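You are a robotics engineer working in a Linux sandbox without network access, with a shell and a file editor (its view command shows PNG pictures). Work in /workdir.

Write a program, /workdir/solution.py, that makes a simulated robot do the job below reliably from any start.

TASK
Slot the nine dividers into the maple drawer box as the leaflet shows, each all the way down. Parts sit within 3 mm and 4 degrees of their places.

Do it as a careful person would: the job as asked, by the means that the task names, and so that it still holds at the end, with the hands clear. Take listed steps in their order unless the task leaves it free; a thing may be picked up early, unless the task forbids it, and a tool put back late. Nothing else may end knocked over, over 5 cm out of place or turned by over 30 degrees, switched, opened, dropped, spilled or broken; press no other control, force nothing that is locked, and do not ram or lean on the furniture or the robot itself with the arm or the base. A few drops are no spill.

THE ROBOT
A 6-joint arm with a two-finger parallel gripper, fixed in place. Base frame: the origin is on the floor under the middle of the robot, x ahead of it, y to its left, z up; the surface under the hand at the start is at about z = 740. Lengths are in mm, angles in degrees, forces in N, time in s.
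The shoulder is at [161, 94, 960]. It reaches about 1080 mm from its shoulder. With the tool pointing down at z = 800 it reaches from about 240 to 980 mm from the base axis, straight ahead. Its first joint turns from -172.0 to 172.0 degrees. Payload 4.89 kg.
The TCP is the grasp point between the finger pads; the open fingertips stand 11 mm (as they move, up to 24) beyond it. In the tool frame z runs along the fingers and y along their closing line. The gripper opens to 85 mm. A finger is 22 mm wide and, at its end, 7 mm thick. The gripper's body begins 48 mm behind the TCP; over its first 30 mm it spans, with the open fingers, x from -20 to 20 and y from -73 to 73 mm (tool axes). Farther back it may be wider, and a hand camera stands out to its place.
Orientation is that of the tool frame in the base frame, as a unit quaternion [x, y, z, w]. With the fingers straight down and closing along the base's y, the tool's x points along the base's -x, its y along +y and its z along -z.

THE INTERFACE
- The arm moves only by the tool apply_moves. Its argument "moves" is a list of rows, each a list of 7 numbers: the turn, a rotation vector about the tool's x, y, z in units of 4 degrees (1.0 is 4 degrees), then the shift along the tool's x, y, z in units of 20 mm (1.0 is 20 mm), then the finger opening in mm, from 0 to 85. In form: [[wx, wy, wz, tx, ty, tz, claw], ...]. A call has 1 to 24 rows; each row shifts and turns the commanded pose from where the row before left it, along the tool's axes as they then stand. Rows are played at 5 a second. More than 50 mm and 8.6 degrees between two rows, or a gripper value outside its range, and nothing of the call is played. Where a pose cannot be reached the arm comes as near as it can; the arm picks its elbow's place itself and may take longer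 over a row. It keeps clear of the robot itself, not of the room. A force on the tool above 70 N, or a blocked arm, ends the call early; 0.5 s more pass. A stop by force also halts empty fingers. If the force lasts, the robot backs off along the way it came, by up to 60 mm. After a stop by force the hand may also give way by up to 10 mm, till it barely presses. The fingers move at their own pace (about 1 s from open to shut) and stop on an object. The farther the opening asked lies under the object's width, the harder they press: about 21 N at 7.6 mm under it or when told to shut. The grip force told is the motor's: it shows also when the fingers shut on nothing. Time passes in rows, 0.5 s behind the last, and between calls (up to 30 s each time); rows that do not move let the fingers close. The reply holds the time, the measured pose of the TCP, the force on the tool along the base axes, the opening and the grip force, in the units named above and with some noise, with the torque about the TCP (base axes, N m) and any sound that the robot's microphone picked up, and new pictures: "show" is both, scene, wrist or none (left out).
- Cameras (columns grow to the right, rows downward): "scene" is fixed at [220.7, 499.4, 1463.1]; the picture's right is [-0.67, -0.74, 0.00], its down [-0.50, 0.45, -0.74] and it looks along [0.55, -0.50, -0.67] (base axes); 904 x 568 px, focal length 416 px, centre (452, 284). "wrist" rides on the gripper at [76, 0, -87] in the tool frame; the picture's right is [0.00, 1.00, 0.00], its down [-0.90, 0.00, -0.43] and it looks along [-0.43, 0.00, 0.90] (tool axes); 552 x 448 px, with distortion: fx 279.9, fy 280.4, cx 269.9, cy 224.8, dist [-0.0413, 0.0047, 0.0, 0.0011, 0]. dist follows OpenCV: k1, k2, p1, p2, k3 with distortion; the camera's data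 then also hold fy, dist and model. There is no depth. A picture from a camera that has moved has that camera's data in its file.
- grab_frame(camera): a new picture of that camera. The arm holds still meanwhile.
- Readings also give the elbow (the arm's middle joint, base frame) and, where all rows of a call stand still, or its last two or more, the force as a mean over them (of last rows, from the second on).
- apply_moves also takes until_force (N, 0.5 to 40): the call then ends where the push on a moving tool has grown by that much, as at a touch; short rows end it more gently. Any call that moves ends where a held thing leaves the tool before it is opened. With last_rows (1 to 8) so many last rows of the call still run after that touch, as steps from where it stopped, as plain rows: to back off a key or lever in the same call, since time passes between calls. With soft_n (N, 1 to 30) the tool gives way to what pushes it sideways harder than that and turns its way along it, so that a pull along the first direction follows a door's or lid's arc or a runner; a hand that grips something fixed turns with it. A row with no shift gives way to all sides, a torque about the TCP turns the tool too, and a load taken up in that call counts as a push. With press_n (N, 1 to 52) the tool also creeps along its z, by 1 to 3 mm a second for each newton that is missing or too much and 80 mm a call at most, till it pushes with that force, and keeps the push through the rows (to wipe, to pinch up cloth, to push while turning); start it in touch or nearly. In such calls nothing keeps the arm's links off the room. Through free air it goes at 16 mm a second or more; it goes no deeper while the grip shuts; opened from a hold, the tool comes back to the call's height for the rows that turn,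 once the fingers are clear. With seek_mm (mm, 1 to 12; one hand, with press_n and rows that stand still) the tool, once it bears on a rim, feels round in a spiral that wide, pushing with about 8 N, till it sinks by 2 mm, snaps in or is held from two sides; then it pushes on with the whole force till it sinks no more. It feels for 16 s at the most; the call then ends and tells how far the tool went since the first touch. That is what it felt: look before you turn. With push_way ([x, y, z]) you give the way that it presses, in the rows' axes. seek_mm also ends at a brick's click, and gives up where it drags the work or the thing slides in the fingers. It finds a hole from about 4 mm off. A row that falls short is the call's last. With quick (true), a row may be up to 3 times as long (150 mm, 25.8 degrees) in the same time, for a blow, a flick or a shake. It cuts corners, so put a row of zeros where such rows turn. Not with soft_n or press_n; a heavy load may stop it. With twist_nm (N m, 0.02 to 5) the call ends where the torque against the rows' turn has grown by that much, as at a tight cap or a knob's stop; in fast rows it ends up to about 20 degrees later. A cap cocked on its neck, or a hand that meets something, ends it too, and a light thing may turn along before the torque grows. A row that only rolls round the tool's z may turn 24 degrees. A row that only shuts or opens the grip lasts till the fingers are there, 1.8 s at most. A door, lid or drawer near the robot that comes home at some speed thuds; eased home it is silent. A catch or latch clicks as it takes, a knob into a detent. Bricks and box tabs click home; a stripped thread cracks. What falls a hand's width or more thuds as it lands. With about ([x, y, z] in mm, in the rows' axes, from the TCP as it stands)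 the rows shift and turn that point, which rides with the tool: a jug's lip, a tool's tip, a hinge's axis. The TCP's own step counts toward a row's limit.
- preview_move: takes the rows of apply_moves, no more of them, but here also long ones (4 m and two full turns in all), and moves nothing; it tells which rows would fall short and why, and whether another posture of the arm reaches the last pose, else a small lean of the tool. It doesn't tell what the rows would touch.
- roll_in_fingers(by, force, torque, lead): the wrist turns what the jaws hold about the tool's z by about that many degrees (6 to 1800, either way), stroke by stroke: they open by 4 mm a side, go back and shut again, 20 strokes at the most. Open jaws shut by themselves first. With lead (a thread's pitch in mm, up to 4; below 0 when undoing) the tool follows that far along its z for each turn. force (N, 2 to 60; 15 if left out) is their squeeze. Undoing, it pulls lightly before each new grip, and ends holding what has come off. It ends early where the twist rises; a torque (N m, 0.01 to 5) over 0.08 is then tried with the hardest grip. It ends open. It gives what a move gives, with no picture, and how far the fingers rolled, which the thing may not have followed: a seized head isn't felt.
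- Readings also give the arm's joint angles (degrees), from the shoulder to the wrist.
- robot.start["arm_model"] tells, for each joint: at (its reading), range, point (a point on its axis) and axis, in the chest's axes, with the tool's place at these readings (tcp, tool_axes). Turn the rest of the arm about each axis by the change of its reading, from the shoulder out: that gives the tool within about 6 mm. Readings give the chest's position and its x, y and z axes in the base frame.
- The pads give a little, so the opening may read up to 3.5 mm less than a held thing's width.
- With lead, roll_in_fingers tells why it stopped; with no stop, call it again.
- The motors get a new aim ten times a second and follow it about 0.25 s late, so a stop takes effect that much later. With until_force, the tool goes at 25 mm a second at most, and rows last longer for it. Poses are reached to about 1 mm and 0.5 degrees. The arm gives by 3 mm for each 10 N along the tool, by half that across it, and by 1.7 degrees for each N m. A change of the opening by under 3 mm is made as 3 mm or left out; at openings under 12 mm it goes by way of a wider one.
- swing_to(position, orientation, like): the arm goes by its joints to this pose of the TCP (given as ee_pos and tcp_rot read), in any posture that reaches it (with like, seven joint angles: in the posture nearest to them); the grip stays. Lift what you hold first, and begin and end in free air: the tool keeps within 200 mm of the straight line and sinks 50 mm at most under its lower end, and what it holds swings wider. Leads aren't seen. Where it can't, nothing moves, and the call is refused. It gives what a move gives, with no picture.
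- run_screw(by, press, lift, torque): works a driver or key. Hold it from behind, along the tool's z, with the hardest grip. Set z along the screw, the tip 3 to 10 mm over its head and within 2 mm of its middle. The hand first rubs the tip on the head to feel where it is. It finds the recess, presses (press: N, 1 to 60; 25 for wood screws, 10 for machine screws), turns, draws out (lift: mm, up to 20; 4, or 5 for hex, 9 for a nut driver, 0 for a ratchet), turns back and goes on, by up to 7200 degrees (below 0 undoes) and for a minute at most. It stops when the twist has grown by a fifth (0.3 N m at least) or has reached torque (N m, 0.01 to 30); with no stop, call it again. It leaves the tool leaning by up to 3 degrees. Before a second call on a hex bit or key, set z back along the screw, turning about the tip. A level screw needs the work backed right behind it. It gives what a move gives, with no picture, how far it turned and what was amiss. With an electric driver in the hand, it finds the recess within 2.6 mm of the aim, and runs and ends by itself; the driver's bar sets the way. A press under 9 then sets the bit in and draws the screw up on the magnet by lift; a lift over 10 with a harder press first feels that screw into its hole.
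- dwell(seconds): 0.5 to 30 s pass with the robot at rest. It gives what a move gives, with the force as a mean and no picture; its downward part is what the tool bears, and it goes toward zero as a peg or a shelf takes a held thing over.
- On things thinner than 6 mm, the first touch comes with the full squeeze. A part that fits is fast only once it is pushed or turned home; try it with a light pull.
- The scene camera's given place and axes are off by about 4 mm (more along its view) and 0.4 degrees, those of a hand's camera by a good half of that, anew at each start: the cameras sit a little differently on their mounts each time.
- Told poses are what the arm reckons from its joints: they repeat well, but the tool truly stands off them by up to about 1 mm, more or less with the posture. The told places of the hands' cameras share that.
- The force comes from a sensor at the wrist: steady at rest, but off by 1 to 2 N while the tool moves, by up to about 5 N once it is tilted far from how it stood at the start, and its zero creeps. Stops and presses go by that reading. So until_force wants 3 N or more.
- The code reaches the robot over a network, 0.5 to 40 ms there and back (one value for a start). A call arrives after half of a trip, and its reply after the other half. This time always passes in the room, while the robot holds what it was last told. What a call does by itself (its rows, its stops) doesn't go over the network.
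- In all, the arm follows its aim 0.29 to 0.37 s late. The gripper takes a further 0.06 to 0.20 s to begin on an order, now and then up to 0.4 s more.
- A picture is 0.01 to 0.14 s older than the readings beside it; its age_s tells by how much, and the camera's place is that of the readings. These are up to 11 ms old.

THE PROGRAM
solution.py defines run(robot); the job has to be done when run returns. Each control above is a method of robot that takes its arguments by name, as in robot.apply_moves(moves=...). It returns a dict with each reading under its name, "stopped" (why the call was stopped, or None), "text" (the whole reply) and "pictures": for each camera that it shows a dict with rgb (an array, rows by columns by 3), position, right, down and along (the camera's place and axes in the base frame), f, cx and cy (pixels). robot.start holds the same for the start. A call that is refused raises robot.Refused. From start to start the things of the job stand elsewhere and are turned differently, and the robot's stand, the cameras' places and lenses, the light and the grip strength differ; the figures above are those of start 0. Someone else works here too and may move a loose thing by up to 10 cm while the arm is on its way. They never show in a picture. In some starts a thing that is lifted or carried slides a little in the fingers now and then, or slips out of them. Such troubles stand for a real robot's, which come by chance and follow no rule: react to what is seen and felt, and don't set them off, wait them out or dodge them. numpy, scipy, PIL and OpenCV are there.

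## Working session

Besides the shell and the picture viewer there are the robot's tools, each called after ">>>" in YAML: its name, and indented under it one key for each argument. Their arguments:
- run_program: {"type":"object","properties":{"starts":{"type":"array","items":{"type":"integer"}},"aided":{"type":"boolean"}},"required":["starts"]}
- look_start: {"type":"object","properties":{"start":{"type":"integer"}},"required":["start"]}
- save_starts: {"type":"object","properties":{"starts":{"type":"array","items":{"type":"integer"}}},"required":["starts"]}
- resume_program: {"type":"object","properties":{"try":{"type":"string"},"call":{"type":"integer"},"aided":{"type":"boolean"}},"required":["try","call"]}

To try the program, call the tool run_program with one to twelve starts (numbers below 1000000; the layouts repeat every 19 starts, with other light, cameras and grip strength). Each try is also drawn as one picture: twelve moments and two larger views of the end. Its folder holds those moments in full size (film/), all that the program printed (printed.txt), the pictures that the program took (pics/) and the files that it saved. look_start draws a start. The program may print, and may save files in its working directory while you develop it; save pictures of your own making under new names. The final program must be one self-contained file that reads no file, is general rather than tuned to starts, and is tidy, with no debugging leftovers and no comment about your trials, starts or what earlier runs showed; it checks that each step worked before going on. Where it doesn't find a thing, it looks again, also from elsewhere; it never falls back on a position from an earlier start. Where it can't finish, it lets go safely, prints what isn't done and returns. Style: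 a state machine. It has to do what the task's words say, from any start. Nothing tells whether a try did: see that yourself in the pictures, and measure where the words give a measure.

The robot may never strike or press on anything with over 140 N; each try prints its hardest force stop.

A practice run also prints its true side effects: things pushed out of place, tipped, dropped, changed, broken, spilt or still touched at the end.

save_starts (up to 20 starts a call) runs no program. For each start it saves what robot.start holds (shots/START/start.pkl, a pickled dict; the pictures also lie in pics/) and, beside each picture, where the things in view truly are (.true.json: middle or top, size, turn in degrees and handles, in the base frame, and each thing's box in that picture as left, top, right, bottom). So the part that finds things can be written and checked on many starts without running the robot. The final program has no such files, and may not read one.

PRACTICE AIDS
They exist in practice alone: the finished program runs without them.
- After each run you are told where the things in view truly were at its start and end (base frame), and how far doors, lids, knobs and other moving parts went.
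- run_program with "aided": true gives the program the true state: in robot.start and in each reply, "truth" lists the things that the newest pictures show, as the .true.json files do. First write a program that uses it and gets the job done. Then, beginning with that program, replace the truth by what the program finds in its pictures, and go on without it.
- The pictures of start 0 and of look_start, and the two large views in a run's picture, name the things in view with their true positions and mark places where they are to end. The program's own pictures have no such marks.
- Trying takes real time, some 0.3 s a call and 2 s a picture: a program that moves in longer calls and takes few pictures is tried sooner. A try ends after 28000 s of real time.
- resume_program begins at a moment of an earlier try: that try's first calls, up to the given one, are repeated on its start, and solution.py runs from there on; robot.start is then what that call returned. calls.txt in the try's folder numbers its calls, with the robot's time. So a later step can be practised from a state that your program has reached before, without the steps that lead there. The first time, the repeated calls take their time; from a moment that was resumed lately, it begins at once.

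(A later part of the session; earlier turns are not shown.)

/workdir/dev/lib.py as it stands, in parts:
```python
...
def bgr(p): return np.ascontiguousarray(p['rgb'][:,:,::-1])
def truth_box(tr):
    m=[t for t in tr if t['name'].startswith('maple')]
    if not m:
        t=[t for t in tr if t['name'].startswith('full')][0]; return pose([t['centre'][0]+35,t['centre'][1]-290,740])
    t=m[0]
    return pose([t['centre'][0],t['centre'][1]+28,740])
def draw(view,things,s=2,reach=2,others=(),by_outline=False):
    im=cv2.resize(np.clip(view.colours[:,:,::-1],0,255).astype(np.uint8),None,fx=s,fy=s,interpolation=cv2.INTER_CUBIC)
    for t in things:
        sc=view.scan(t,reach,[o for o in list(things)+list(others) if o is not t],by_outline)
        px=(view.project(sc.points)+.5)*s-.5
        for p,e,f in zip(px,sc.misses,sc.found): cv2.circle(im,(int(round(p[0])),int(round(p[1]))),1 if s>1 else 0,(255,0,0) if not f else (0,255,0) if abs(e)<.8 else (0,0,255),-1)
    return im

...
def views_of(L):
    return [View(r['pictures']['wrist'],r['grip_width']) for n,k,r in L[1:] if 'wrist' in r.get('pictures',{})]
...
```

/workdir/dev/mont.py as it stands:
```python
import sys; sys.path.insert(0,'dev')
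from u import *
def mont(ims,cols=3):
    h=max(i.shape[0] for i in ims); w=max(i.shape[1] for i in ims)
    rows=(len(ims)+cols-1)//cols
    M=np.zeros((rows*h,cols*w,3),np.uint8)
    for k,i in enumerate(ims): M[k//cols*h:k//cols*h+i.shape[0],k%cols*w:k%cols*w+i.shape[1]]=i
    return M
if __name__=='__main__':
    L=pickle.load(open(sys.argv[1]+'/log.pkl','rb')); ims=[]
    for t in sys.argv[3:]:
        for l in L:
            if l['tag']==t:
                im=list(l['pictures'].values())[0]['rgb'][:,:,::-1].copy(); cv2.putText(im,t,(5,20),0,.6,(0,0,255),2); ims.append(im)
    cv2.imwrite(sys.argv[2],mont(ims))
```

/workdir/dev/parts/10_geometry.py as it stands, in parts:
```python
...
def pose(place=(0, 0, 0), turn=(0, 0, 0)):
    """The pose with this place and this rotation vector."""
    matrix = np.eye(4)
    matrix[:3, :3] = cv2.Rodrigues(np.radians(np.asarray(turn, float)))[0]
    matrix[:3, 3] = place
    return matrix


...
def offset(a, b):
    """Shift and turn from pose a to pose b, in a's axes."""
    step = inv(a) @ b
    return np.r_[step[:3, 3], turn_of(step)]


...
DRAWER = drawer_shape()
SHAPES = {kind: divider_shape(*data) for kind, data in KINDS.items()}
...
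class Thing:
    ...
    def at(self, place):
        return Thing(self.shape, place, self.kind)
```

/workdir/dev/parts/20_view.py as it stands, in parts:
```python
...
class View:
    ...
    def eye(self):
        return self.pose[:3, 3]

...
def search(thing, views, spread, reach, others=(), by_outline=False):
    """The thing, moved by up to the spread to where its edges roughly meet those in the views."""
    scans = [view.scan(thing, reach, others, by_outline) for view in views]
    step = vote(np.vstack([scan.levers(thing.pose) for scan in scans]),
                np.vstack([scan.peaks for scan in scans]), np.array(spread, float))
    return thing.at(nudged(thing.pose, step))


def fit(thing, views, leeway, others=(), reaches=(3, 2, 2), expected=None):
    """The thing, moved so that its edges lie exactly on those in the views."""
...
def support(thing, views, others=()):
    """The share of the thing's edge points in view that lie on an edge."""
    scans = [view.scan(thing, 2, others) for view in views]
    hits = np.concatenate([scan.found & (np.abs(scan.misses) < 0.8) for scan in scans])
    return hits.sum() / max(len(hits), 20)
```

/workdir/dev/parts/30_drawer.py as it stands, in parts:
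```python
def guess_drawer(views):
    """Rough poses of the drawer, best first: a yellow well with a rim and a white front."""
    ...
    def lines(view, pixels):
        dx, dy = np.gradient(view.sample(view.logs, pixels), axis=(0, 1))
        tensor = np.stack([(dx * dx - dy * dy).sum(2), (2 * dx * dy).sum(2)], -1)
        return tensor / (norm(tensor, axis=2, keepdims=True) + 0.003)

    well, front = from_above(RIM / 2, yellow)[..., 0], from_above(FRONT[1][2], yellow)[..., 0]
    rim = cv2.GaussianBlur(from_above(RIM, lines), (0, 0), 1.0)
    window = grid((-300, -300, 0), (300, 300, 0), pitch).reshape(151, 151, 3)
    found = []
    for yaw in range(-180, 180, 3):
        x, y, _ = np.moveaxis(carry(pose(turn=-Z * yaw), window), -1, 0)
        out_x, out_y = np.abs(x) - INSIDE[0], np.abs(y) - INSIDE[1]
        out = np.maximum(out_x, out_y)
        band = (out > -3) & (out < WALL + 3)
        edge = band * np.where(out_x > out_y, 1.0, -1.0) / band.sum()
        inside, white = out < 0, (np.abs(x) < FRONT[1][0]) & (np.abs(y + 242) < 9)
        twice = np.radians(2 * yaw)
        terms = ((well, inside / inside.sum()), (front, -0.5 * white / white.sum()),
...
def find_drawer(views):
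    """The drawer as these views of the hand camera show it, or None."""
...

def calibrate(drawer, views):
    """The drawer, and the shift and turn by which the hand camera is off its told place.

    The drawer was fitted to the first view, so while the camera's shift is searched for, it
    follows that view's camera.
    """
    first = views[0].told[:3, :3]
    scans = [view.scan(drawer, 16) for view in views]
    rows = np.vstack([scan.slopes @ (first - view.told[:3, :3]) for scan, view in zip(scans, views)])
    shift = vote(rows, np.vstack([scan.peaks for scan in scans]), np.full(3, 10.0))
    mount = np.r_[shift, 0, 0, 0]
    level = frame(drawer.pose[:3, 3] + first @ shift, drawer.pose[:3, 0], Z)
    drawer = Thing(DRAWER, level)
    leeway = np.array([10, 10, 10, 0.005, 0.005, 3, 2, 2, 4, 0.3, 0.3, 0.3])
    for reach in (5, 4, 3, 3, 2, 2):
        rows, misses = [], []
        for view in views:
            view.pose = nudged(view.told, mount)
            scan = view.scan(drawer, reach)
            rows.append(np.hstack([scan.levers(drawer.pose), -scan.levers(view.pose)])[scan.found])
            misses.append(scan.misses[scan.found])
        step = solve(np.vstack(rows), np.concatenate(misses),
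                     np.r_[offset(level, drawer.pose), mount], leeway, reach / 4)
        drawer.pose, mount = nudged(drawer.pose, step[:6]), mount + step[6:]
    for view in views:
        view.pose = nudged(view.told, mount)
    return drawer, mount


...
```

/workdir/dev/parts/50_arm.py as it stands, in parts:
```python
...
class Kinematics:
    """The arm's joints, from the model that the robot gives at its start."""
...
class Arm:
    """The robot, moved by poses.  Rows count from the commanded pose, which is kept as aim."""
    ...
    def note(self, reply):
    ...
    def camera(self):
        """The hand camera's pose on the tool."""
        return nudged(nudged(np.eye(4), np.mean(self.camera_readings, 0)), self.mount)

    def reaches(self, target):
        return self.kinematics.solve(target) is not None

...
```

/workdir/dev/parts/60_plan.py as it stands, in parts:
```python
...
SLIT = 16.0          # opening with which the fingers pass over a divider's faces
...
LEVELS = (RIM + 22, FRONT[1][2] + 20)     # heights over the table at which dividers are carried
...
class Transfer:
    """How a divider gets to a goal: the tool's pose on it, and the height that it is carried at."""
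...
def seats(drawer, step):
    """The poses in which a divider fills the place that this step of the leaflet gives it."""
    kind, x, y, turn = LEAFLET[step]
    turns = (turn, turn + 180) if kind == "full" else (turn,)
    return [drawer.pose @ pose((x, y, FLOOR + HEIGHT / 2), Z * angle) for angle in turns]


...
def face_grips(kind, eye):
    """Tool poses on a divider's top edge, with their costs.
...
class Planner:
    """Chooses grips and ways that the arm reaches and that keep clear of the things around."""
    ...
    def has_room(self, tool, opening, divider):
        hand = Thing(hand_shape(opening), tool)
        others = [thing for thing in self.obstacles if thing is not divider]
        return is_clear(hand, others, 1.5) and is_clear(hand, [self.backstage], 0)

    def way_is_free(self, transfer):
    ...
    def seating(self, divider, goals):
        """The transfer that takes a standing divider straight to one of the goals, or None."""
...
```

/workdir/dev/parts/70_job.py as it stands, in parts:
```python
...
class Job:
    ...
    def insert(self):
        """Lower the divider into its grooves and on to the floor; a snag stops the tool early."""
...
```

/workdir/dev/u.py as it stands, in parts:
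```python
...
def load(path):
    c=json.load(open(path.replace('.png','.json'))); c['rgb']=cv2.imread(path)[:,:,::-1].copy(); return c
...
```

```bash
cd /workdir && cat > dev/calls.py <<'EOF'
from lib import *
L=pickle.load(open(sys.argv[1]+'/log.pkl','rb')); a,b=int(sys.argv[2]),int(sys.argv[3])
for i,(n,k,r) in enumerate(L):
    if a<=i<=b:
        print(i,n,len(k.get('moves',[])),{x:y for x,y in k.items() if x!='moves'},'t',r['time_s'],np.array(r['ee_pos']),np.array(r['joint angles']),'w',r['grip_width'],'F',np.array(r['ft_force']),str(r.get('stopped'))[:150],[l for l in r.get('text','').split('\n') if 'heard' in l or 'note' in l.lower()])
EOF
python3 dev/calls.py runs/013_start17 66 80; python3 - <<'EOF'
import pickle
s=pickle.load(open('/workdir/shots/17/start.pkl','rb'))
print(s['arm_model']['range'],s['arm_model']['at'])
L=pickle.load(open('/workdir/runs/013_start17/log.pkl','rb'))
for i in range(72,77): print(i,L[i][2]['text'][:900],'\n')
EOF
```

```text
66 apply_moves 4 {} t 191.6 [807.8 398.  790.3] [ 18.8  60.1   0.   50.8 111.3  89.6  18.6] w 6.0 F [-0.4  0.4  0.2] None []
67 apply_moves 5 {'show': 'wrist'} t 193.2 [807.7 398.  879.6] [ 18.8  55.6   0.   46.  102.   89.6  18.6] w 6.0 F [ 0.1  0.  -0.6] None []
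68 apply_moves 24 {} t 199.1 [925.5  26.2 879.1] [  -7.2   60.6    0.    36.2   95.9   90.  -145.4] w 6.0 F [ 0.1  0.3 -0.2] None []
69 apply_moves 12 {'show': 'wrist'} t 201.0 [947.2 -43.5 879.7] [ -11.3   66.5    0.    24.5   90.2   90.5 -175.2] w 6.0 F [-0.3  0.4 -0.5] None []
70 apply_moves 24 {} t 207.3 [947.9 -46.9 873.8] [-11.8  65.6   0.   27.3  93.   89.5 -65.7] w 6.0 F [ 0.3  0.  -0.1] None []
71 apply_moves 24 {} t 212.8 [951.2 -50.9 865. ] [-12.1  66.5   0.   26.8  93.6  89.5  96.9] w 21.6 F [ 6.  15.1  0.8] None []
72 apply_moves 21 {'show': 'wrist'} t 217.7 [948.6 -65.4 862.3] [-12.9  67.4   0.   25.1  91.9  90.  174.3] w 16.3 F [-2.4  5.5  5.1] None []
73 apply_moves 3 {} t 219.5 [950.3 -68.1 877.3] [-12.9  67.4   0.   23.3  90.4  90.5 175.7] w 6.0 F [ 0.1  0.1 -0.5] None []
74 apply_moves 24 {} t 225.0 [877.1 289.6 887.5] [11.5 60.1  0.  36.2 96.5 93.  64.4] w 7.1 F [ -1.4 -17.8  16.4] None []
75 apply_moves 13 {} t 226.7 [855.9 355.5 876.4] [15.  60.5  0.  37.2 98.3 89.4 43.9] w 0.0 F [ 0.5 -0.4 -0.1] stopped in row 5: the held thing left the tool; the commanded pose is now the measured one []
76 apply_moves 6 {'until_force': 5} t 232.1 [808.4 397.9 787.6] [ 18.8  60.4   0.   50.6 111.2  89.6  18.7] w 0.0 F [ 0.1 -0.2 -0.2] None []
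77 apply_moves 3 {} t 233.8 [808.  398.4 787.6] [ 18.8  60.4   0.   50.6 111.2  89.6  18.7] w 16.0 F [ 0.3 -0.3 -0.1] None []
78 apply_moves 5 {} t 235.5 [808.  398.4 878.7] [ 18.8  55.8   0.   45.8 101.8  89.6  18.7] w 16.0 F [ 0.3  0.  -0.1] None []
[[-170.0, 170.0], [-95.0, 112.0], [0.0, 0.0], [2.0, 164.0], [-66.0, 273.0], [-170.0, 170.0], [-175.0, 175.0]] [33.37, -6.53, 0.0, 108.5, 101.93, 90.06, 33.54]
72 time_s: 217.7
ee_pos: [948.6, -65.4, 862.3]
tcp_rot: [0.998, -0.063, -0.006, 0.0]
ft_force: [-2.4, 5.5, 5.1]
mean force: [-2.85, 6.0, 5.11]
moment: [0.28, 0.25, 0.75]
grip_width: 16.3
grip_force: 22.8
joint angles: [-12.9, 67.4, 0.0, 25.1, 91.9, 90.0, 174.3]
elbow: [444.1, -79.9, 1123.2]
joints allow a turn about the tool's z of: [0.0, -350.0]
chest position: [-0.1, -0.0, 960.0]
chest axes: [[1.0, 0.0, 0.0002], [0.0, 1.0, -0.0001], [-0.0002, 0.0001, 1.0]] 

73 time_s: 219.5
ee_pos: [950.3, -68.1, 877.3]
tcp_rot: [0.997, -0.074, -0.003, 0.004]
ft_force: [0.1, 0.1, -0.5]
mean force: [0.1, 0.06, -0.41]
moment: [-0.02, -0.01, -0.03]
grip_width: 6.0
grip_force: 21.5
joint angles: [-12.9, 67.4, 0.0, 23.3, 90.4, 90.5, 175.7]
elbow: [444.0, -80.0, 1124.0]
joints allow a turn about the tool's z of: [0.0, -350.0]
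chest position: [0.1, -0.1, 960.0]
chest axes: [[1.0, 0.0, 0.0], [0.0, 1.0, 0.0], [0.0, 0.0, 1.0]] 

74 time_s: 225.0
ee_pos: [877.1, 289.6, 887.5]
tcp_rot: [0.446, 0.895, -0.019, 0.017]
ft_force: [-1.4, -17.8, 16.4]
moment: [-1.45, 0.05, -0.14]
grip_width: 7.1
grip_force: 22.4
joint angles: [11.5, 60.1, 0.0, 36.2, 96.5, 93.0, 64.4]
elbow: [419.9, 79.9, 1171.9]
joints allow a turn about the tool's z of: [110.0, -230.0]
chest position: [-0.3, -0.6, 960.0]
chest axes: [[1.0, 0.0001, 0.0005], [-0.0001, 1.0, 0.0006], [-0.0005, -0.0006, 1.0]] 

75 time_s: 226.7
ee_pos: [855.9, 355.5, 876.4]
tcp_rot: [0.25, 0.968, 0.008, 0.002]
ft_force: [0.5, -0.4, -0.1]
moment: [0.06, 0.05, -0.02]
grip_width: 0.0
grip_force: 18.6
joint angles: [15.0, 60.5, 0.0, 37.2, 98.3, 89.4, 43.9]
elbow: [414.8, 102.9, 1169.0]
joints allow a turn about the tool's z of: [130.0, -220.0]
chest position: [0.1, -0.1, 960.0]
chest axes: [[1.0, 0.0, 0.0], [0.0, 1.0, 0.0], [0.0, 0.0, 1.0]]
stopped in row 5: the held thing left the tool; the commanded pose is now the measured one 

76 time_s: 232.1
ee_pos: [808.4, 397.9, 787.6]
tcp_rot: [-0.001, 1.0, 0.005, 0.001]
ft_force: [0.1, -0.2, -0.2]
mean force: [0.22, -0.13, -0.03]
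moment: [0.04, 0.03, -0.03]
grip_width: 0.0
grip_force: 19.1
joint angles: [18.8, 60.4, 0.0, 50.6, 111.2, 89.6, 18.7]
elbow: [408.1, 126.2, 1170.2]
joints allow a turn about the tool's z of: [150.0, -190.0]
chest position: [0.1, -0.1, 960.0]
chest axes: [[1.0, 0.0, 0.0], [0.0, 1.0, 0.0], [0.0, 0.0, 1.0]] 
Traceback (most recent call last):
  File "/workdir/dev/calls.py", line 5, in <module>
    print(i,n,len(k.get('moves',[])),{x:y for x,y in k.items() if x!='moves'},'t',r['time_s'],np.array(r['ee_pos']),np.array(r['joint angles']),'w',r['grip_width'],'F',np.array(r['ft_force']),str(r.get('stopped'))[:150],[l for l in r.get('text','').split('\n') if 'heard' in l or 'note' in l.lower()])
                                                                                  ~^^^^^^^^^^
KeyError: 'time_s'
```

```bash
cd /workdir && python3 dev/calls.py runs/013_start18 68 80
```

```text
68 apply_moves 5 {'show': 'wrist'} t 195.0 [901.2 499.5 880.2] [  24.9   74.     0.    16.6  109.7   98.4 -156.7] w 6.1 F [-0.6 -1.2 -0.4] None []
69 apply_moves 3 {'show': 'wrist'} t 196.8 [899.7 499.4 882.7] [  24.6   79.5    0.     3.6   99.6   97.  -156.6] w 6.1 F [-0.1 -1.3 -0.8] None []
70 apply_moves 3 {} t 198.6 [899.7 499.4 882.8] [  24.6   79.5    0.     3.6   99.7   97.  -156.6] w 6.1 F [-0.3 -1.1 -0.6] None []
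71 apply_moves 3 {} t 200.0 [899.7 499.4 882.8] [  24.6   79.5    0.     3.6   99.7   97.  -156.6] w 6.1 F [-0.2 -1.  -0.8] None []
72 apply_moves 5 {'until_force': 5} t 204.8 [901.1 499.3 790.9] [  24.5   80.6    0.    14.6  111.3   96.7 -156.6] w 6.1 F [ 0.3 -1.1 -0.4] None []
73 apply_moves 3 {} t 206.2 [901.1 499.3 790.9] [  24.5   80.6    0.    14.5  111.3   96.7 -156.6] w 15.9 F [ 0.2 -1.2  0. ] None []
74 apply_moves 5 {} t 208.1 [899.6 498.6 879.3] [  24.5   80.8    0.     1.2   98.2   96.7 -156.6] w 15.9 F [-0.1 -1.4 -0.7] None []Traceback (most recent call last):
  File "/workdir/dev/calls.py", line 5, in <module>
    print(i,n,len(k.get('moves',[])),{x:y for x,y in k.items() if x!='moves'},'t',r['time_s'],np.array(r['ee_pos']),np.array(r['joint angles']),'w',r['grip_width'],'F',np.array(r['ft_force']),str(r.get('stopped'))[:150],[l for l in r.get('text','').split('\n') if 'heard' in l or 'note' in l.lower()])
                                                                                  ~^^^^^^^^^^
KeyError: 'time_s'
```

```bash
cd /workdir && sed -i 's/if a<=i<=b:/if a<=i<=b and "time_s" in r:/' dev/calls.py && python3 dev/calls.py runs/013_start18 75 82; for s in 0 12; do echo; grep -n -B14 -A12 '^in [1-9][0-9]' runs/013_start$s/trace.txt | cut -c1-200; done
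```

```text
76 apply_moves 2 {'show': 'wrist'} t 209.4 [899.6 498.7 879.3] [  24.5   80.8    0.     1.2   98.2   96.7 -156.6] w 15.9 F [-0.1 -1.2 -0.6] None []
77 apply_moves 24 {} t 213.2 [898.9 479.6 886.7] [  24.    79.2    0.     2.9   96.3   99.  -147.7] w 0.0 F [ 0.1 -0.9 -0.2] None []
78 apply_moves 3 {} t 214.9 [898.7 479.7 887.4] [  24.1   79.2    0.     2.8   96.2   99.  -147.7] w 15.9 F [ 0.1 -0.8  0.1] None []

43-grasp 6.1 [ 0.16 -0.23 -0.1 ] [ 0.49  0.45  0.74 -0.   -0.04  0.14]
44-== CARRY 1 103.8
45-carried None [526.1 119.6 903.3] []
46-held [-0.27  1.03  0.01 -0.08 -0.   -0.15] 1.01 6.1 | err [ 0.3  0.6 -0.2] rise 0/0 yaw 90.0 tilt 0
47-carried None [776.5 101.2 904.4] []
48-held [ 0.09  0.04 -0.25 -0.06 -0.02 -0.04] 1.19 6.1 | err [-1.4  0.2 -0.1] rise 0/0 yaw -90.0 tilt 0
49-== ALIGN 1 114.8
50-held [ 0.02 -0.03 -0.08 -0.05 -0.   -0.  ] 1.21 6.1 | err [-1.4  0.2 -0.1] rise 0/0 yaw -90.0 tilt 0
51-drawer [-0.18 -0.05  0.59  0.02 -0.02  0.  ] 0.9
52-misses [ 0.95  0.13 42.84  0.95  0.5  42.33]
53-held [-0.   -0.04  0.04 -0.03  0.   -0.  ] 1.27 6.1 | err [-1.1  0.   0.2] rise 0/0 yaw -90.0 tilt 0
54-drawer [-0.28 -0.02  0.62  0.02 -0.02 -0.01] 0.94
55-misses [ 0.86 -0.22  1.17  0.86  0.01  0.65]
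56-== INSERT 1 117.8
57:in 35.98 [ 0.8 -0.5  0.1] stopped in row 5: the force on the tool 
58-held [-0.71 -0.14  0.51  0.02 -4.05  0.01] 1.05 6.1 | err [-1.   0.2 -1. ] rise 32/37 yaw -90.0 tilt 5
59-== ALIGN 1 124.0
60-held [ 0.01  0.03  0.03  0.   -0.02  0.02] 1.06 6.1 | err [-1.   0.2 -0.9] rise 32/37 yaw -90.0 tilt 5
61-drawer [-0.34 -0.17  0.53  0.02 -0.03  0.03] 0.92
62-misses [ 3.49 -0.28 -3.27  2.32 -0.39 29.03]
63-held [ 0.04  0.02  0.23 -0.   -0.04  0.03] 1.16 6.1 | err [-0.6  0.2 -0.1] rise 1/6 yaw -90.0 tilt 1
64-drawer [-0.37  0.07  0.47  0.01 -0.03  0.03] 0.95
65-misses [1.18 0.45 0.11 1.18 0.39 1.51]
66-== INSERT 1 126.5
67-in -0.46 [ 0.16 -0.29  3.34] None
68-== RELEASE 1 132.0
69-released [-0.58  0.25  0.09 -0.08  0.02  0.  ] [0.91 0.75]
--
204-grasp 6.1 [ 0.7   0.22 -0.63] [-0.57 -0.49  0.16 -0.09  0.14 -0.12]
205-== CARRY 8 334.4
206-carried None [ 631.7 -244.6  904.2] []
207-held [ 0.76  0.01  0.06 -0.18 -0.31 -0.05] 1.27 6.1 | err [-0.   0.5  0.6] rise 0/0 yaw 0.0 tilt 0
208-carried None [810.   40.3 903.6] []
209-held [ 0.41 -0.02 -1.39  0.07 -2.33  0.03] 0.98 6.1 | err [-1.2  0.8 -1.6] rise 4/0 yaw -180.0 tilt 0
210-== ALIGN 8 345.4
211-held [ 0.   -0.   -0.    0.01  0.01  0.01] 0.99 6.1 | err [-1.2  0.8 -1.6] rise 4/0 yaw -180.0 tilt 0
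212-drawer [-0.27 -0.16 -0.26 -0.02 -0.01  0.09] 0.94
213-misses [ 1.2  -0.08 38.91  1.12 -0.04 42.97]
214-held [ 0.1  -0.01 -0.    0.04  1.06  0.02] 1.07 6.1 | err [-1.1  0.1 -1.2] rise 2/4 yaw -180.0 tilt 2
215-drawer [-0.16 -0.29  0.53 -0.01  0.01  0.06] 0.92
216-misses [-0.79 -0.79  0.3  -0.81 -0.57 -1.31]
217-== INSERT 8 347.9
218:in 54.58 [ 0.9  0.6 -0.2] stopped in row 4: the force on the tool 
219-held [-0.52 -0.05  0.86  0.12  2.    0.02] 1.13 6.1 | err [-0.2  0.4 -0.4] rise 4/4 yaw -180.0 tilt 3
220-== ALIGN 8 351.4
221-held [ 0.01  0.    0.03  0.03 -0.01  0.  ] 1.14 6.1 | err [-0.2  0.4 -0.3] rise 4/4 yaw -180.0 tilt 3
222-drawer [-0.17 -0.09  0.3  -0.    0.02  0.06] 0.91
223-misses [-2.27 -0.96 15.59 -2.34 -0.7  11.82]
224-held [ 0.01  0.    0.35 -0.01  0.05  0.  ] 1.04 6.1 | err [-0.2  0.6 -0.3] rise 0/0 yaw -180.0 tilt 0
225-drawer [-0.37 -0.18  0.31  0.01  0.01  0.05] 0.95
226-misses [-0.17  0.03  0.69 -0.17  0.33  0.69]
227-== INSERT 8 353.6
228-in -0.29 [-0.46 -0.14  3.78] None
229-== RELEASE 8 358.9
230-released [ 0.78 -0.22 -0.05  0.16 -0.01  0.17] [0.81 0.88]

55-grasp 5.9 [ 0.31 -0.39  0.73] [ 0.19 -0.04 -0.15  0.02  0.15 -0.05]
56-== CARRY 1 176.1
57-carried None [524.7 168.5 904.8] []
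58-held [-0.8  -0.58 -0.13  0.06  0.25  0.05] 1.15 5.9 | err [-0.8 -0.7 -0.2] rise 1/1 yaw 90.0 tilt 0
59-carried None [776.5 150.4 904.2] []
60-held [ 0.05  0.12 -2.87  0.04 -0.05 -0.06] 1.16 5.9 | err [ 0.2 -0.8 -0. ] rise 0/1 yaw -90.0 tilt 0
61-== ALIGN 1 187.0
62-held [ 0.    0.   -0.02  0.02  0.   -0.  ] 1.17 5.9 | err [ 0.2 -0.8 -0.1] rise 1/1 yaw -90.0 tilt 0
63-drawer [-0.06 -0.29  0.21 -0.01 -0.01 -0.01] 0.87
64-misses [-0.8   0.89 39.15 -0.8   0.84 38.66]
65-held [-0.01 -0.03  0.13  0.01 -0.02 -0.03] 1.1 5.9 | err [ 0.5 -0.9 -0. ] rise 0/1 yaw -90.0 tilt 0
66-drawer [ 0.06 -0.31  0.35 -0.01 -0.   -0.01] 0.92
67-misses [-0.83  0.83 -0.06 -0.83  0.47 -0.34]
68-== INSERT 1 189.9
69:in 36.92 [0.1 0.  0.9] stopped in row 6: the force on the tool 
70-held [ 0.16  0.05 -0.55 -0.05  5.52 -0.03] 1.18 5.9 | err [ 0.5 -0.6 -0.9] rise 43/41 yaw -90.0 tilt 5
71-== ALIGN 1 195.9
72-held [ 0.01  0.   -0.05 -0.01  0.    0.01] 1.21 5.9 | err [ 0.5 -0.6 -1. ] rise 43/41 yaw -90.0 tilt 5
73-drawer [ 0.15 -0.24  0.4  -0.01  0.   -0.03] 0.92
74-misses [ -3.18   0.92  32.44  -5.25   0.15 -10.54]
75-held [-0.08  0.   -0.82 -0.02  0.54  0.01] 1.19 5.9 | err [ 0.5 -1.1 -1.8] rise 7/1 yaw -90.0 tilt 0
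76-drawer [-0.03 -0.33  0.15 -0.02 -0.   -0.01] 0.92
77-misses [-2.48  0.84  2.5  -2.53  0.18 -4.08]
78-held [-0.07  0.02  0.05 -0.    0.    0.01] 1.18 5.9 | err [ 0.2 -0.6 -1.8] rise 1/5 yaw -90.0 tilt 1
79-drawer [-0.13 -0.33  0.18 -0.02 -0.   -0.02] 0.93
80-misses [-0.73  0.98  0.81 -0.73  0.33 -0.51]
81-== INSERT 1 200.2
```

```bash
cd /workdir && cat > dev/t19.py <<'EOF'
from lib import *
class R: pass
L=pickle.load(open('runs/013_start13/log.pkl','rb'))
r=R(); r.start=L[0][2]; arm=Arm(r)
for n,k,rep in L[1:]:
    if 'time_s' in rep: arm.note(rep)
print(np.array(arm.camera_readings).round(2)[[0,1,15,16,17,18,-1]]); arm.mount=np.array([1.3,-0.11,3.53,0.18,0.12,-0.06])
B=pose((685.38,109.94,739.28),(0,0,.04)); dr=Thing(DRAWER,B)
d=Thing(SHAPES['first long'],B@pose((-172.56,2.1,33.81),(0.05,0.2,89.98)),'first long')
e=Thing(SHAPES['second long'],B@pose((-208.97,0.07,33.67),(-0.19,0.04,-90.03)),'second long')
P=Planner(arm,dr,[d,e]); goal=seats(dr,0)[0]
for c,g in sorted(face_grips(d.kind,arm.camera[:3,3]),key=lambda o:o[0])[:12]:
    ends=d.pose@g,goal@g
    print(round(c,1),offset(np.eye(4),g),[arm.reaches(t) for t in ends],[P.has_room(t,SLIT,d) for t in ends],[P.way_is_free(Transfer(d,g,goal,l)) for l in LEVELS])
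print(P.seating(d,[goal]))
EOF
python3 dev/t19.py
```

```text
[[ 75.1   -0.1  -87.3  -19.93 -20.02  88.31]
 [ 75.38   0.02 -87.31 -19.87 -19.96  88.29]
 [ 75.33   0.46 -87.52 -19.97 -20.08  88.31]
 [ 75.63   0.36 -87.62 -20.04 -20.01  88.32]
 [ 75.75   0.34 -87.42 -20.08 -20.1   88.3 ]
 [ 75.75   0.44 -87.42 -20.09 -20.09  88.31]
 [ 75.52  -0.31 -87.39 -19.85 -19.9   88.39]]
0.6 [  0.   0.  18. 180.   0.   0.] [True, True] [False, True] [False, True]
1.4 [ -3.   0.  18. 180.   0.   0.] [True, True] [False, True] [False, True]
1.6 [ 30.   0.  18.   0. 180.   0.] [True, True] [False, True] [False, True]
1.7 [-51.   0.  18.   0. 180.   0.] [True, True] [False, True] [False, True]
2.4 [ 33.   0.  18.   0. 180.   0.] [True, True] [False, True] [False, True]
2.6 [  3.   0.  18. 180.   0.   0.] [True, True] [False, True] [False, True]
2.8 [-84.   0.  18.   0. 180.   0.] [True, True] [False, True] [False, True]
2.8 [ 84.   0.  18. 180.   0.   0.] [True, True] [False, True] [False, True]
3.0 [-12.     0.    18.   179.66   0.   -10.99] [True, True] [False, True] [False, True]
3.1 [ 12.     0.    18.   179.66   0.    10.99] [True, True] [False, True] [False, True]
3.3 [  18.    0.   18.   -0. -173.   -0.] [True, True] [False, True] [False, True]
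3.4 [ 27.   0.  18.   0. 180.   0.] [True, True] [False, True] [False, True]
None
```

```bash
cd /workdir && python3 - <<'EOF'
import pickle,numpy as np
np.set_printoptions(precision=2,suppress=True,linewidth=170)
L=pickle.load(open('/workdir/runs/013_start18/log.pkl','rb'))
for i in (69,74,77): print(i,np.array(L[i][1]['moves'])[:12],'\n',L[i][2]['text'],'\n',list(L[i][2].keys()))
L=pickle.load(open('/workdir/runs/013_start17/log.pkl','rb'))
for i in (69,): print(i,L[i][2]['text'],'\n')
EOF
cat runs/013_start18/calls.txt | tail -8
```

```text
69 [[ 0.   -0.78 -0.    0.03 -0.01 -0.11  0.  ]
 [-0.    0.   -0.   -0.    0.    0.    0.  ]
 [-0.    0.   -0.   -0.    0.    0.    0.  ]] 
 time_s: 196.8
ee_pos: [899.7, 499.4, 882.7]
tcp_rot: [0.988, 0.001, 0.156, -0.003]
ft_force: [-0.1, -1.3, -0.8]
mean force: [-0.56, -1.26, -0.61]
moment: [0.18, -0.06, 0.05]
grip_width: 6.1
grip_force: 41.4
joint angles: [24.6, 79.5, 0.0, 3.6, 99.6, 97.0, -156.6]
elbow: [436.9, 180.0, 1036.8]
joints allow a turn about the tool's z of: [330.0, -10.0]
chest position: [0.0, 0.2, 960.1]
chest axes: [[1.0, 0.0, 0.0], [0.0, 1.0, 0.0], [0.0, 0.0, 1.0]] 
 ['stopped', 'text', 'time_s', 'ee_pos', 'tcp_rot', 'ft_force', 'mean force', 'moment', 'grip_width', 'grip_force', 'joint angles', 'elbow', "joints allow a turn about the tool's z of", 'chest position', 'chest axes', 'truth', 'pictures']
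74 [[-0.    0.   -0.    0.37 -0.01 -1.18 16.  ]
 [-0.    0.   -0.    0.6  -0.01 -1.89 16.  ]
 [-0.    0.   -0.    0.37 -0.01 -1.18 16.  ]
 [-0.    0.   -0.    0.    0.    0.   16.  ]
 [-0.    0.   -0.    0.    0.    0.   16.  ]] 
 time_s: 208.1
ee_pos: [899.6, 498.6, 879.3]
tcp_rot: [0.988, 0.001, 0.152, -0.004]
ft_force: [-0.1, -1.4, -0.7]
mean force: [-0.26, -1.21, -0.26]
moment: [0.2, -0.05, 0.03]
grip_width: 15.9
grip_force: 0.1
joint angles: [24.5, 80.8, 0.0, 1.2, 98.2, 96.7, -156.6]
elbow: [439.0, 180.0, 1028.0]
joints allow a turn about the tool's z of: [0.0, 0.0]
chest position: [0.0, 0.2, 960.1]
chest axes: [[1.0, 0.0, 0.0], [0.0, 1.0, 0.0], [0.0, 0.0, 1.0]] 
 ['stopped', 'text', 'time_s', 'ee_pos', 'tcp_rot', 'ft_force', 'mean force', 'moment', 'grip_width', 'grip_force', 'joint angles', 'elbow', "joints allow a turn about the tool's z of", 'chest position', 'chest axes', 'truth', 'pictures']
77 [[-0.24 -0.08  0.76  0.02  0.3  -0.13  0.  ]
 [-0.24 -0.08  0.78  0.04  0.31 -0.12  0.  ]
 [-0.25 -0.09  0.82  0.06  0.32 -0.12  0.  ]
 [-0.25 -0.09  0.87  0.08  0.34 -0.13  0.  ]
 [-0.27 -0.1   0.93  0.11  0.36 -0.13  0.  ]
 [-0.28 -0.11  1.01  0.14  0.38 -0.13  0.  ]
 [-0.29 -0.12  1.1   0.18  0.41 -0.14  0.  ]
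 [-0.31 -0.13  1.19  0.23  0.43 -0.14  0.  ]
 [-0.32 -0.14  1.29  0.28  0.44 -0.15  0.  ]
 [-0.33 -0.15  1.38  0.34  0.45 -0.15  0.  ]
 [-0.33 -0.16  1.48  0.41  0.44 -0.15  0.  ]
 [-0.34 -0.17  1.57  0.48  0.43 -0.16  0.  ]] 
 time_s: 213.2
ee_pos: [898.9, 479.6, 886.7]
tcp_rot: [0.986, -0.081, 0.146, 0.01]
ft_force: [0.1, -0.9, -0.2]
moment: [0.11, 0.0, 0.02]
grip_width: 0.0
grip_force: 34.1
joint angles: [24.0, 79.2, 0.0, 2.9, 96.3, 99.0, -147.7]
elbow: [438.1, 176.2, 1039.9]
out of reach, approached as far as the arm can: row 4 (row 4: joint 3 at its end (1 is at the shoulder); short by 7.0 mm and 4.0 degrees)
joints allow a turn about the tool's z of: [320.0, -20.0]
chest position: [0.0, 0.2, 960.1]
chest axes: [[1.0, 0.0, 0.0], [0.0, 1.0, 0.0], [0.0, 0.0, 1.0]] 
 ['stopped', 'text', 'time_s', 'ee_pos', 'tcp_rot', 'ft_force', 'moment', 'grip_width', 'grip_force', 'joint angles', 'elbow', 'out of reach, approached as far as the arm can', "joints allow a turn about the tool's z of", 'chest position', 'chest axes', 'truth', 'pictures']
69 time_s: 201.0
ee_pos: [947.2, -43.5, 879.7]
tcp_rot: [0.99, -0.14, -0.008, 0.004]
ft_force: [-0.3, 0.4, -0.5]
moment: [-0.06, -0.04, -0.01]
grip_width: 6.0
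grip_force: 22.2
joint angles: [-11.3, 66.5, 0.0, 24.5, 90.2, 90.5, -175.2]
elbow: [443.0, -70.0, 1129.9]
out of reach, approached as far as the arm can: row 6 (row 6: joint 6 at its end (1 is at the shoulder); short by 7.0 mm and 3.0 degrees)
joints allow a turn about the tool's z of: [350.0, 0.0]
chest position: [0.1, -0.1, 960.0]
chest axes: [[1.0, -0.0001, 0.0], [0.0001, 1.0, 0.0], [0.0, 0.0, 1.0]] 

71 200.0 s apply_moves
72 204.8 s apply_moves
73 206.2 s apply_moves
74 208.1 s apply_moves
75 208.1 s grab_frame
76 209.4 s apply_moves
77 213.2 s apply_moves
78 214.9 s apply_moves
```

```bash
cd /workdir && cat dev/show.py dev/mont.py; python3 - <<'EOF'
import sys; sys.path.insert(0,'dev')
from lib import *
L=pickle.load(open('runs/013_start17/log.pkl','rb'))
idx=[i for i,(n,k,r) in enumerate(L) if 'wrist' in r.get('pictures',{})]
print(idx[-16:])
ims=[bgr(L[i][2]['pictures']['wrist']) for i in (idx[-12],idx[-10],idx[-8],idx[-7],idx[-6],idx[-4])]
cv2.imwrite('v/t.png',np.vstack([np.hstack(ims[:3]),np.hstack(ims[3:])]))
EOF
```

```text
"""show.py run call.. : wrist pictures of these calls"""
from lib import *
L=pickle.load(open(sys.argv[1]+'/log.pkl','rb'))
if len(sys.argv)==2:
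    for i,(n,k,r) in enumerate(L):
        if r.get('pictures'): print(i,r.get('time_s'),np.round(r.get('ee_pos',0)),end='; ')
else:
    ims=[]
    for i in map(int,sys.argv[2:]):
        for p in L[i][2]['pictures'].values():
            im=bgr(p).copy(); cv2.putText(im,str(i),(5,20),0,.6,(0,0,255),2); ims.append(im)
    cv2.imwrite('v/t.png',mont(ims,3))
import sys; sys.path.insert(0,'dev')
from u import *
def mont(ims,cols=3):
    h=max(i.shape[0] for i in ims); w=max(i.shape[1] for i in ims)
    rows=(len(ims)+cols-1)//cols
    M=np.zeros((rows*h,cols*w,3),np.uint8)
    for k,i in enumerate(ims): M[k//cols*h:k//cols*h+i.shape[0],k%cols*w:k%cols*w+i.shape[1]]=i
    return M
if __name__=='__main__':
    L=pickle.load(open(sys.argv[1]+'/log.pkl','rb')); ims=[]
    for t in sys.argv[3:]:
        for l in L:
            if l['tag']==t:
                im=list(l['pictures'].values())[0]['rgb'][:,:,::-1].copy(); cv2.putText(im,t,(5,20),0,.6,(0,0,255),2); ims.append(im)
    cv2.imwrite(sys.argv[2],mont(ims))
[72, 80, 81, 82, 83, 84, 85, 86, 87, 88, 89, 90, 91, 92, 93, 95]
```

View /workdir/v/t.png

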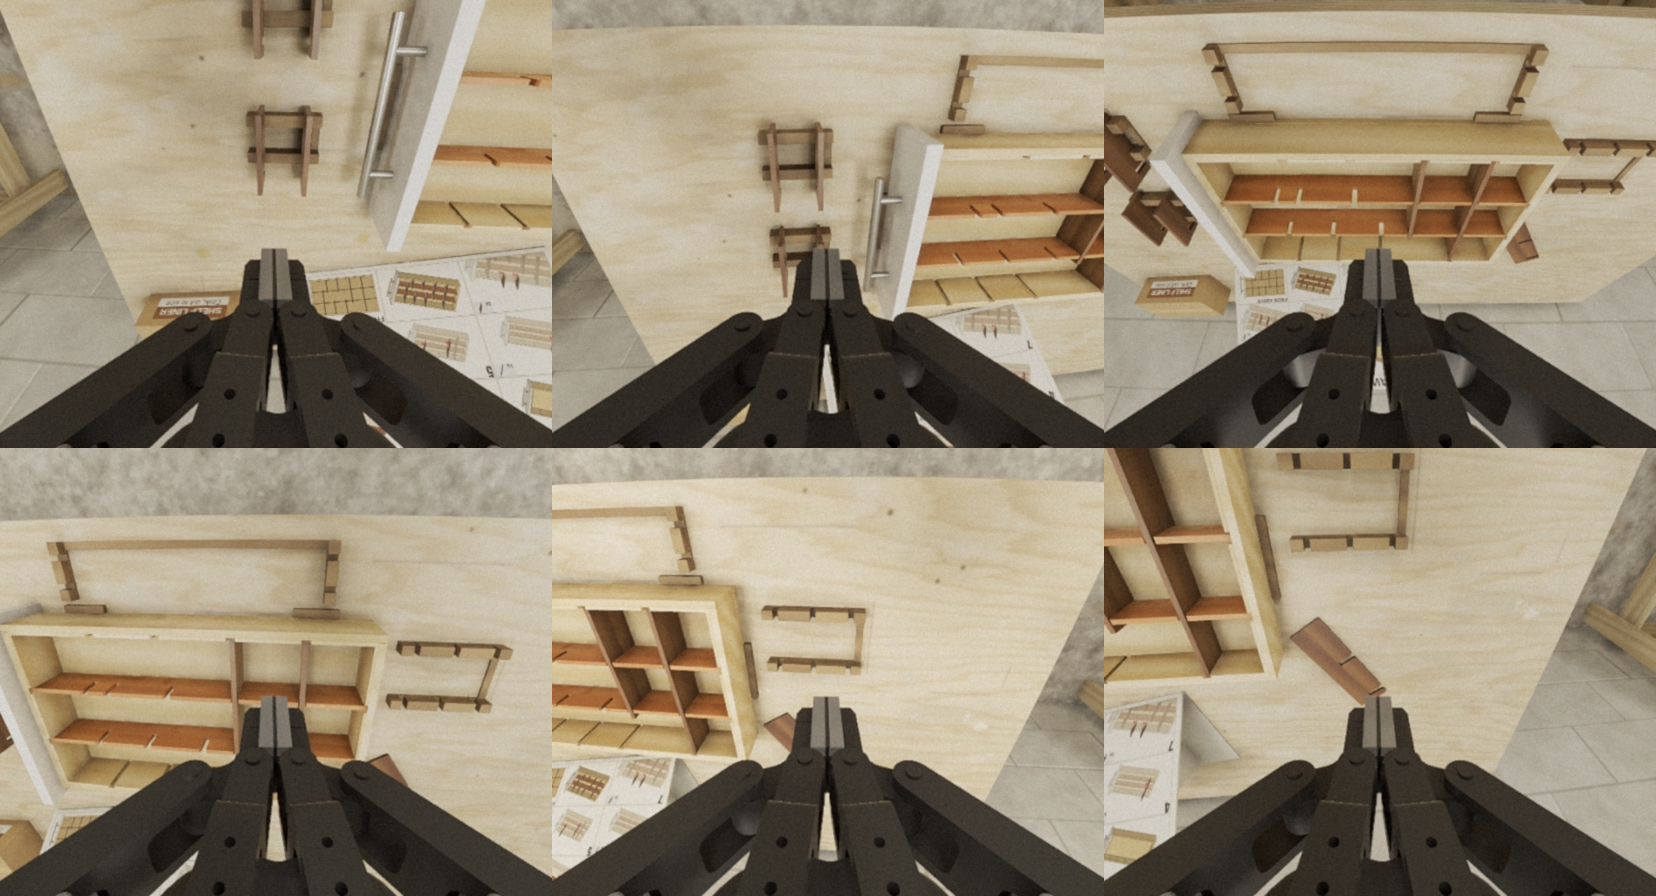

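```bash
cd /workdir && cat > dev/t20.py <<'EOF'
from lib import *
for run in sys.argv[1:]:
    L=pickle.load(open(run+'/log.pkl','rb'))
    V=views_of(L); V=[v for v in V if v.eye[2]>900]
    B=truth_box(L[0][2]['truth'])
    first=[v for v in V if abs(v.eye[0]-(B[0,3]-80))<60 and abs(v.eye[1]-B[1,3])<30][:1]
    out=[]
    for guess in guess_drawer(first):
        d = search(Thing(DRAWER, guess), first, (18, 18, 12, 0, 0, 2.5), 24)
        d = fit(d, first, (10, 10, 10, 0.2, 0.2, 3), reaches=(4, 3, 2, 2))
        out.append(f"{offset(B,guess)[[0,1,5]].round()} -> {offset(B,d.pose)[[0,1,2,5]].round()} {support(d,first):.2f}")
    i=V.index(first[0]); views=V[i:i+14]
    d,m=calibrate(find_drawer(first),views)
    f=d.at(d.pose@pose(turn=Z*180))
    print(run,*out,'| all',round(support(d,views),2),round(support(f,views),2),'first',round(support(d,first),2),round(support(f,first),2))
    if run.endswith('start5'): cv2.imwrite('v/t.png',draw(first[0],[d]))
EOF
python3 dev/t20.py runs/013_start*
```

```text
runs/013_start0 [-1.  2.  0.] -> [ 1.  0. -3. -0.] 0.98 [  -1.   -6. -180.] -> [  1.   0.  -3. 180.] 0.79 [ 55.  -6. -15.] -> [ 61. -17.   4. -17.] 0.22 | all 0.94 0.77 first 0.98 0.79
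runs/013_start12 [-1.  0.  0.] -> [-2. -2. -0. -0.] 0.95 [  -1.    0. -180.] -> [ -2.  -2.  -0. 180.] 0.85 [ 47. -16. -18.] -> [ 28. -21.  11. -18.] 0.20 | all 0.92 0.75 first 0.92 0.81
runs/013_start13 [ 1. -2.  0.] -> [-0. -2.  3. -0.] 0.97 [  -3.   -6. -180.] -> [ -0.  -2.   3. 180.] 0.82 [ 17. -18.  21.] -> [  6. -17.  -5.  22.] 0.23 | all 0.94 0.78 first 0.97 0.81
runs/013_start17 [-3.  0.  0.] -> [-3. -0. -1. -0.] 0.95 [  -3.    4. -180.] -> [ -3.  -0.  -1. 180.] 0.80 [-51.  20. -18.] -> [-59.  26.  12. -16.] 0.24 | all 0.94 0.77 first 0.96 0.81
runs/013_start18 [-3.  0.  0.] -> [ 2. -2. -4. -0.] 0.99 [  -3.   -8. -180.] -> [  2.  -2.  -4. 180.] 0.81 [ 49. -16. -18.] -> [ 37. -22.   7. -21.] 0.20 | all 0.95 0.78 first 0.99 0.82
runs/013_start5 [21.  2.  3.] -> [11. -2. -7.  0.] 0.48 [  17.  -10. -180.] -> [ -0.  -2.  -7. 180.] 0.71 [-15.  14. 162.] -> [-20.  21.  -6. 163.] 0.19 | all 0.74 0.92 first 0.7 0.92
runs/013_start6 [-3. -2.  0.] -> [ 0. -2. -1.  0.] 0.95 [  -3.    2. -180.] -> [   0.   -2.   -1. -180.] 0.83 [ -3. -26.  21.] -> [ -2. -12.  11.  22.] 0.24 | all 0.93 0.76 first 0.95 0.81
runs/013_start9 [-3.  0.  0.] -> [-3.  0.  3.  0.] 0.96 [  -3.    0. -180.] -> [  -3.    0.    3. -180.] 0.84 [ 57.   0. 165.] -> [ 69.  -2.  -4. 167.] 0.22 | all 0.96 0.77 first 0.96 0.81
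```

```bash
cd /workdir && cp -r dev/parts dev/parts_v1 && python3 - <<'EOF'
p='dev/parts/30_drawer.py'
s=open(p).read()
old=s[s.index("    found = []\n    for guess in guess_drawer(views):"):s.index("def calibrate")]
new='''    def settled(guess):
        drawer = search(Thing(DRAWER, guess), views, (18, 18, 12, 0, 0, 2.5), 24)
        drawer = fit(drawer, views, (10, 10, 10, 0.2, 0.2, 3), reaches=(4, 3, 2, 2))
        return support(drawer, views), drawer.pose

    found = [settled(guess) for guess in guess_drawer(views)]
    best = max(found, key=lambda entry: entry[0])[1]
    found += [settled(best), settled(best @ pose(turn=Z * 180))]
    share, best = max(found, key=lambda entry: entry[0])
    return Thing(DRAWER, best) if share > 0.6 else None


'''
s=s.replace(old,new)
open(p,'w').write(s)
EOF
python3 dev/t20.py runs/013_start5 runs/013_start0 | sed 's/.*|/|/'; python3 - <<'EOF'
import sys; sys.path.insert(0,'/workdir/dev')
from lib import *
s=pickle.load(open('/workdir/shots/0/start.pkl','rb')); k=Kinematics(s)
print(k.points,k.axes,k.tool,k.at,sep='\n')
EOF
```

```text
| all 0.93 0.74 first 0.92 0.69
| all 0.94 0.77 first 0.98 0.79
[[  60.    -0.1  959.9]
 [ 161.2   93.7  959.9]
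 [  75.4   -6.4 1384.6]
 [ 340.2 -292.  1340.5]
 [ 433.3 -205.6 1340.5]
 [ 501.3 -278.9 1240.4]]
[[ 0.    0.    1.  ]
 [ 0.73  0.68  0.  ]
 [ 0.73  0.68  0.  ]
 [-0.73 -0.68  0.  ]
 [-0.68  0.73  0.  ]
 [-0.    0.   -1.  ]]
[[  -1.     0.    -0.   501.2]
 [   0.     1.     0.  -278.7]
 [   0.     0.    -1.  1098.3]
 [   0.     0.     0.     1. ]]
[-47.16   2.03  94.44  96.42  89.99 -47.1 ]
```

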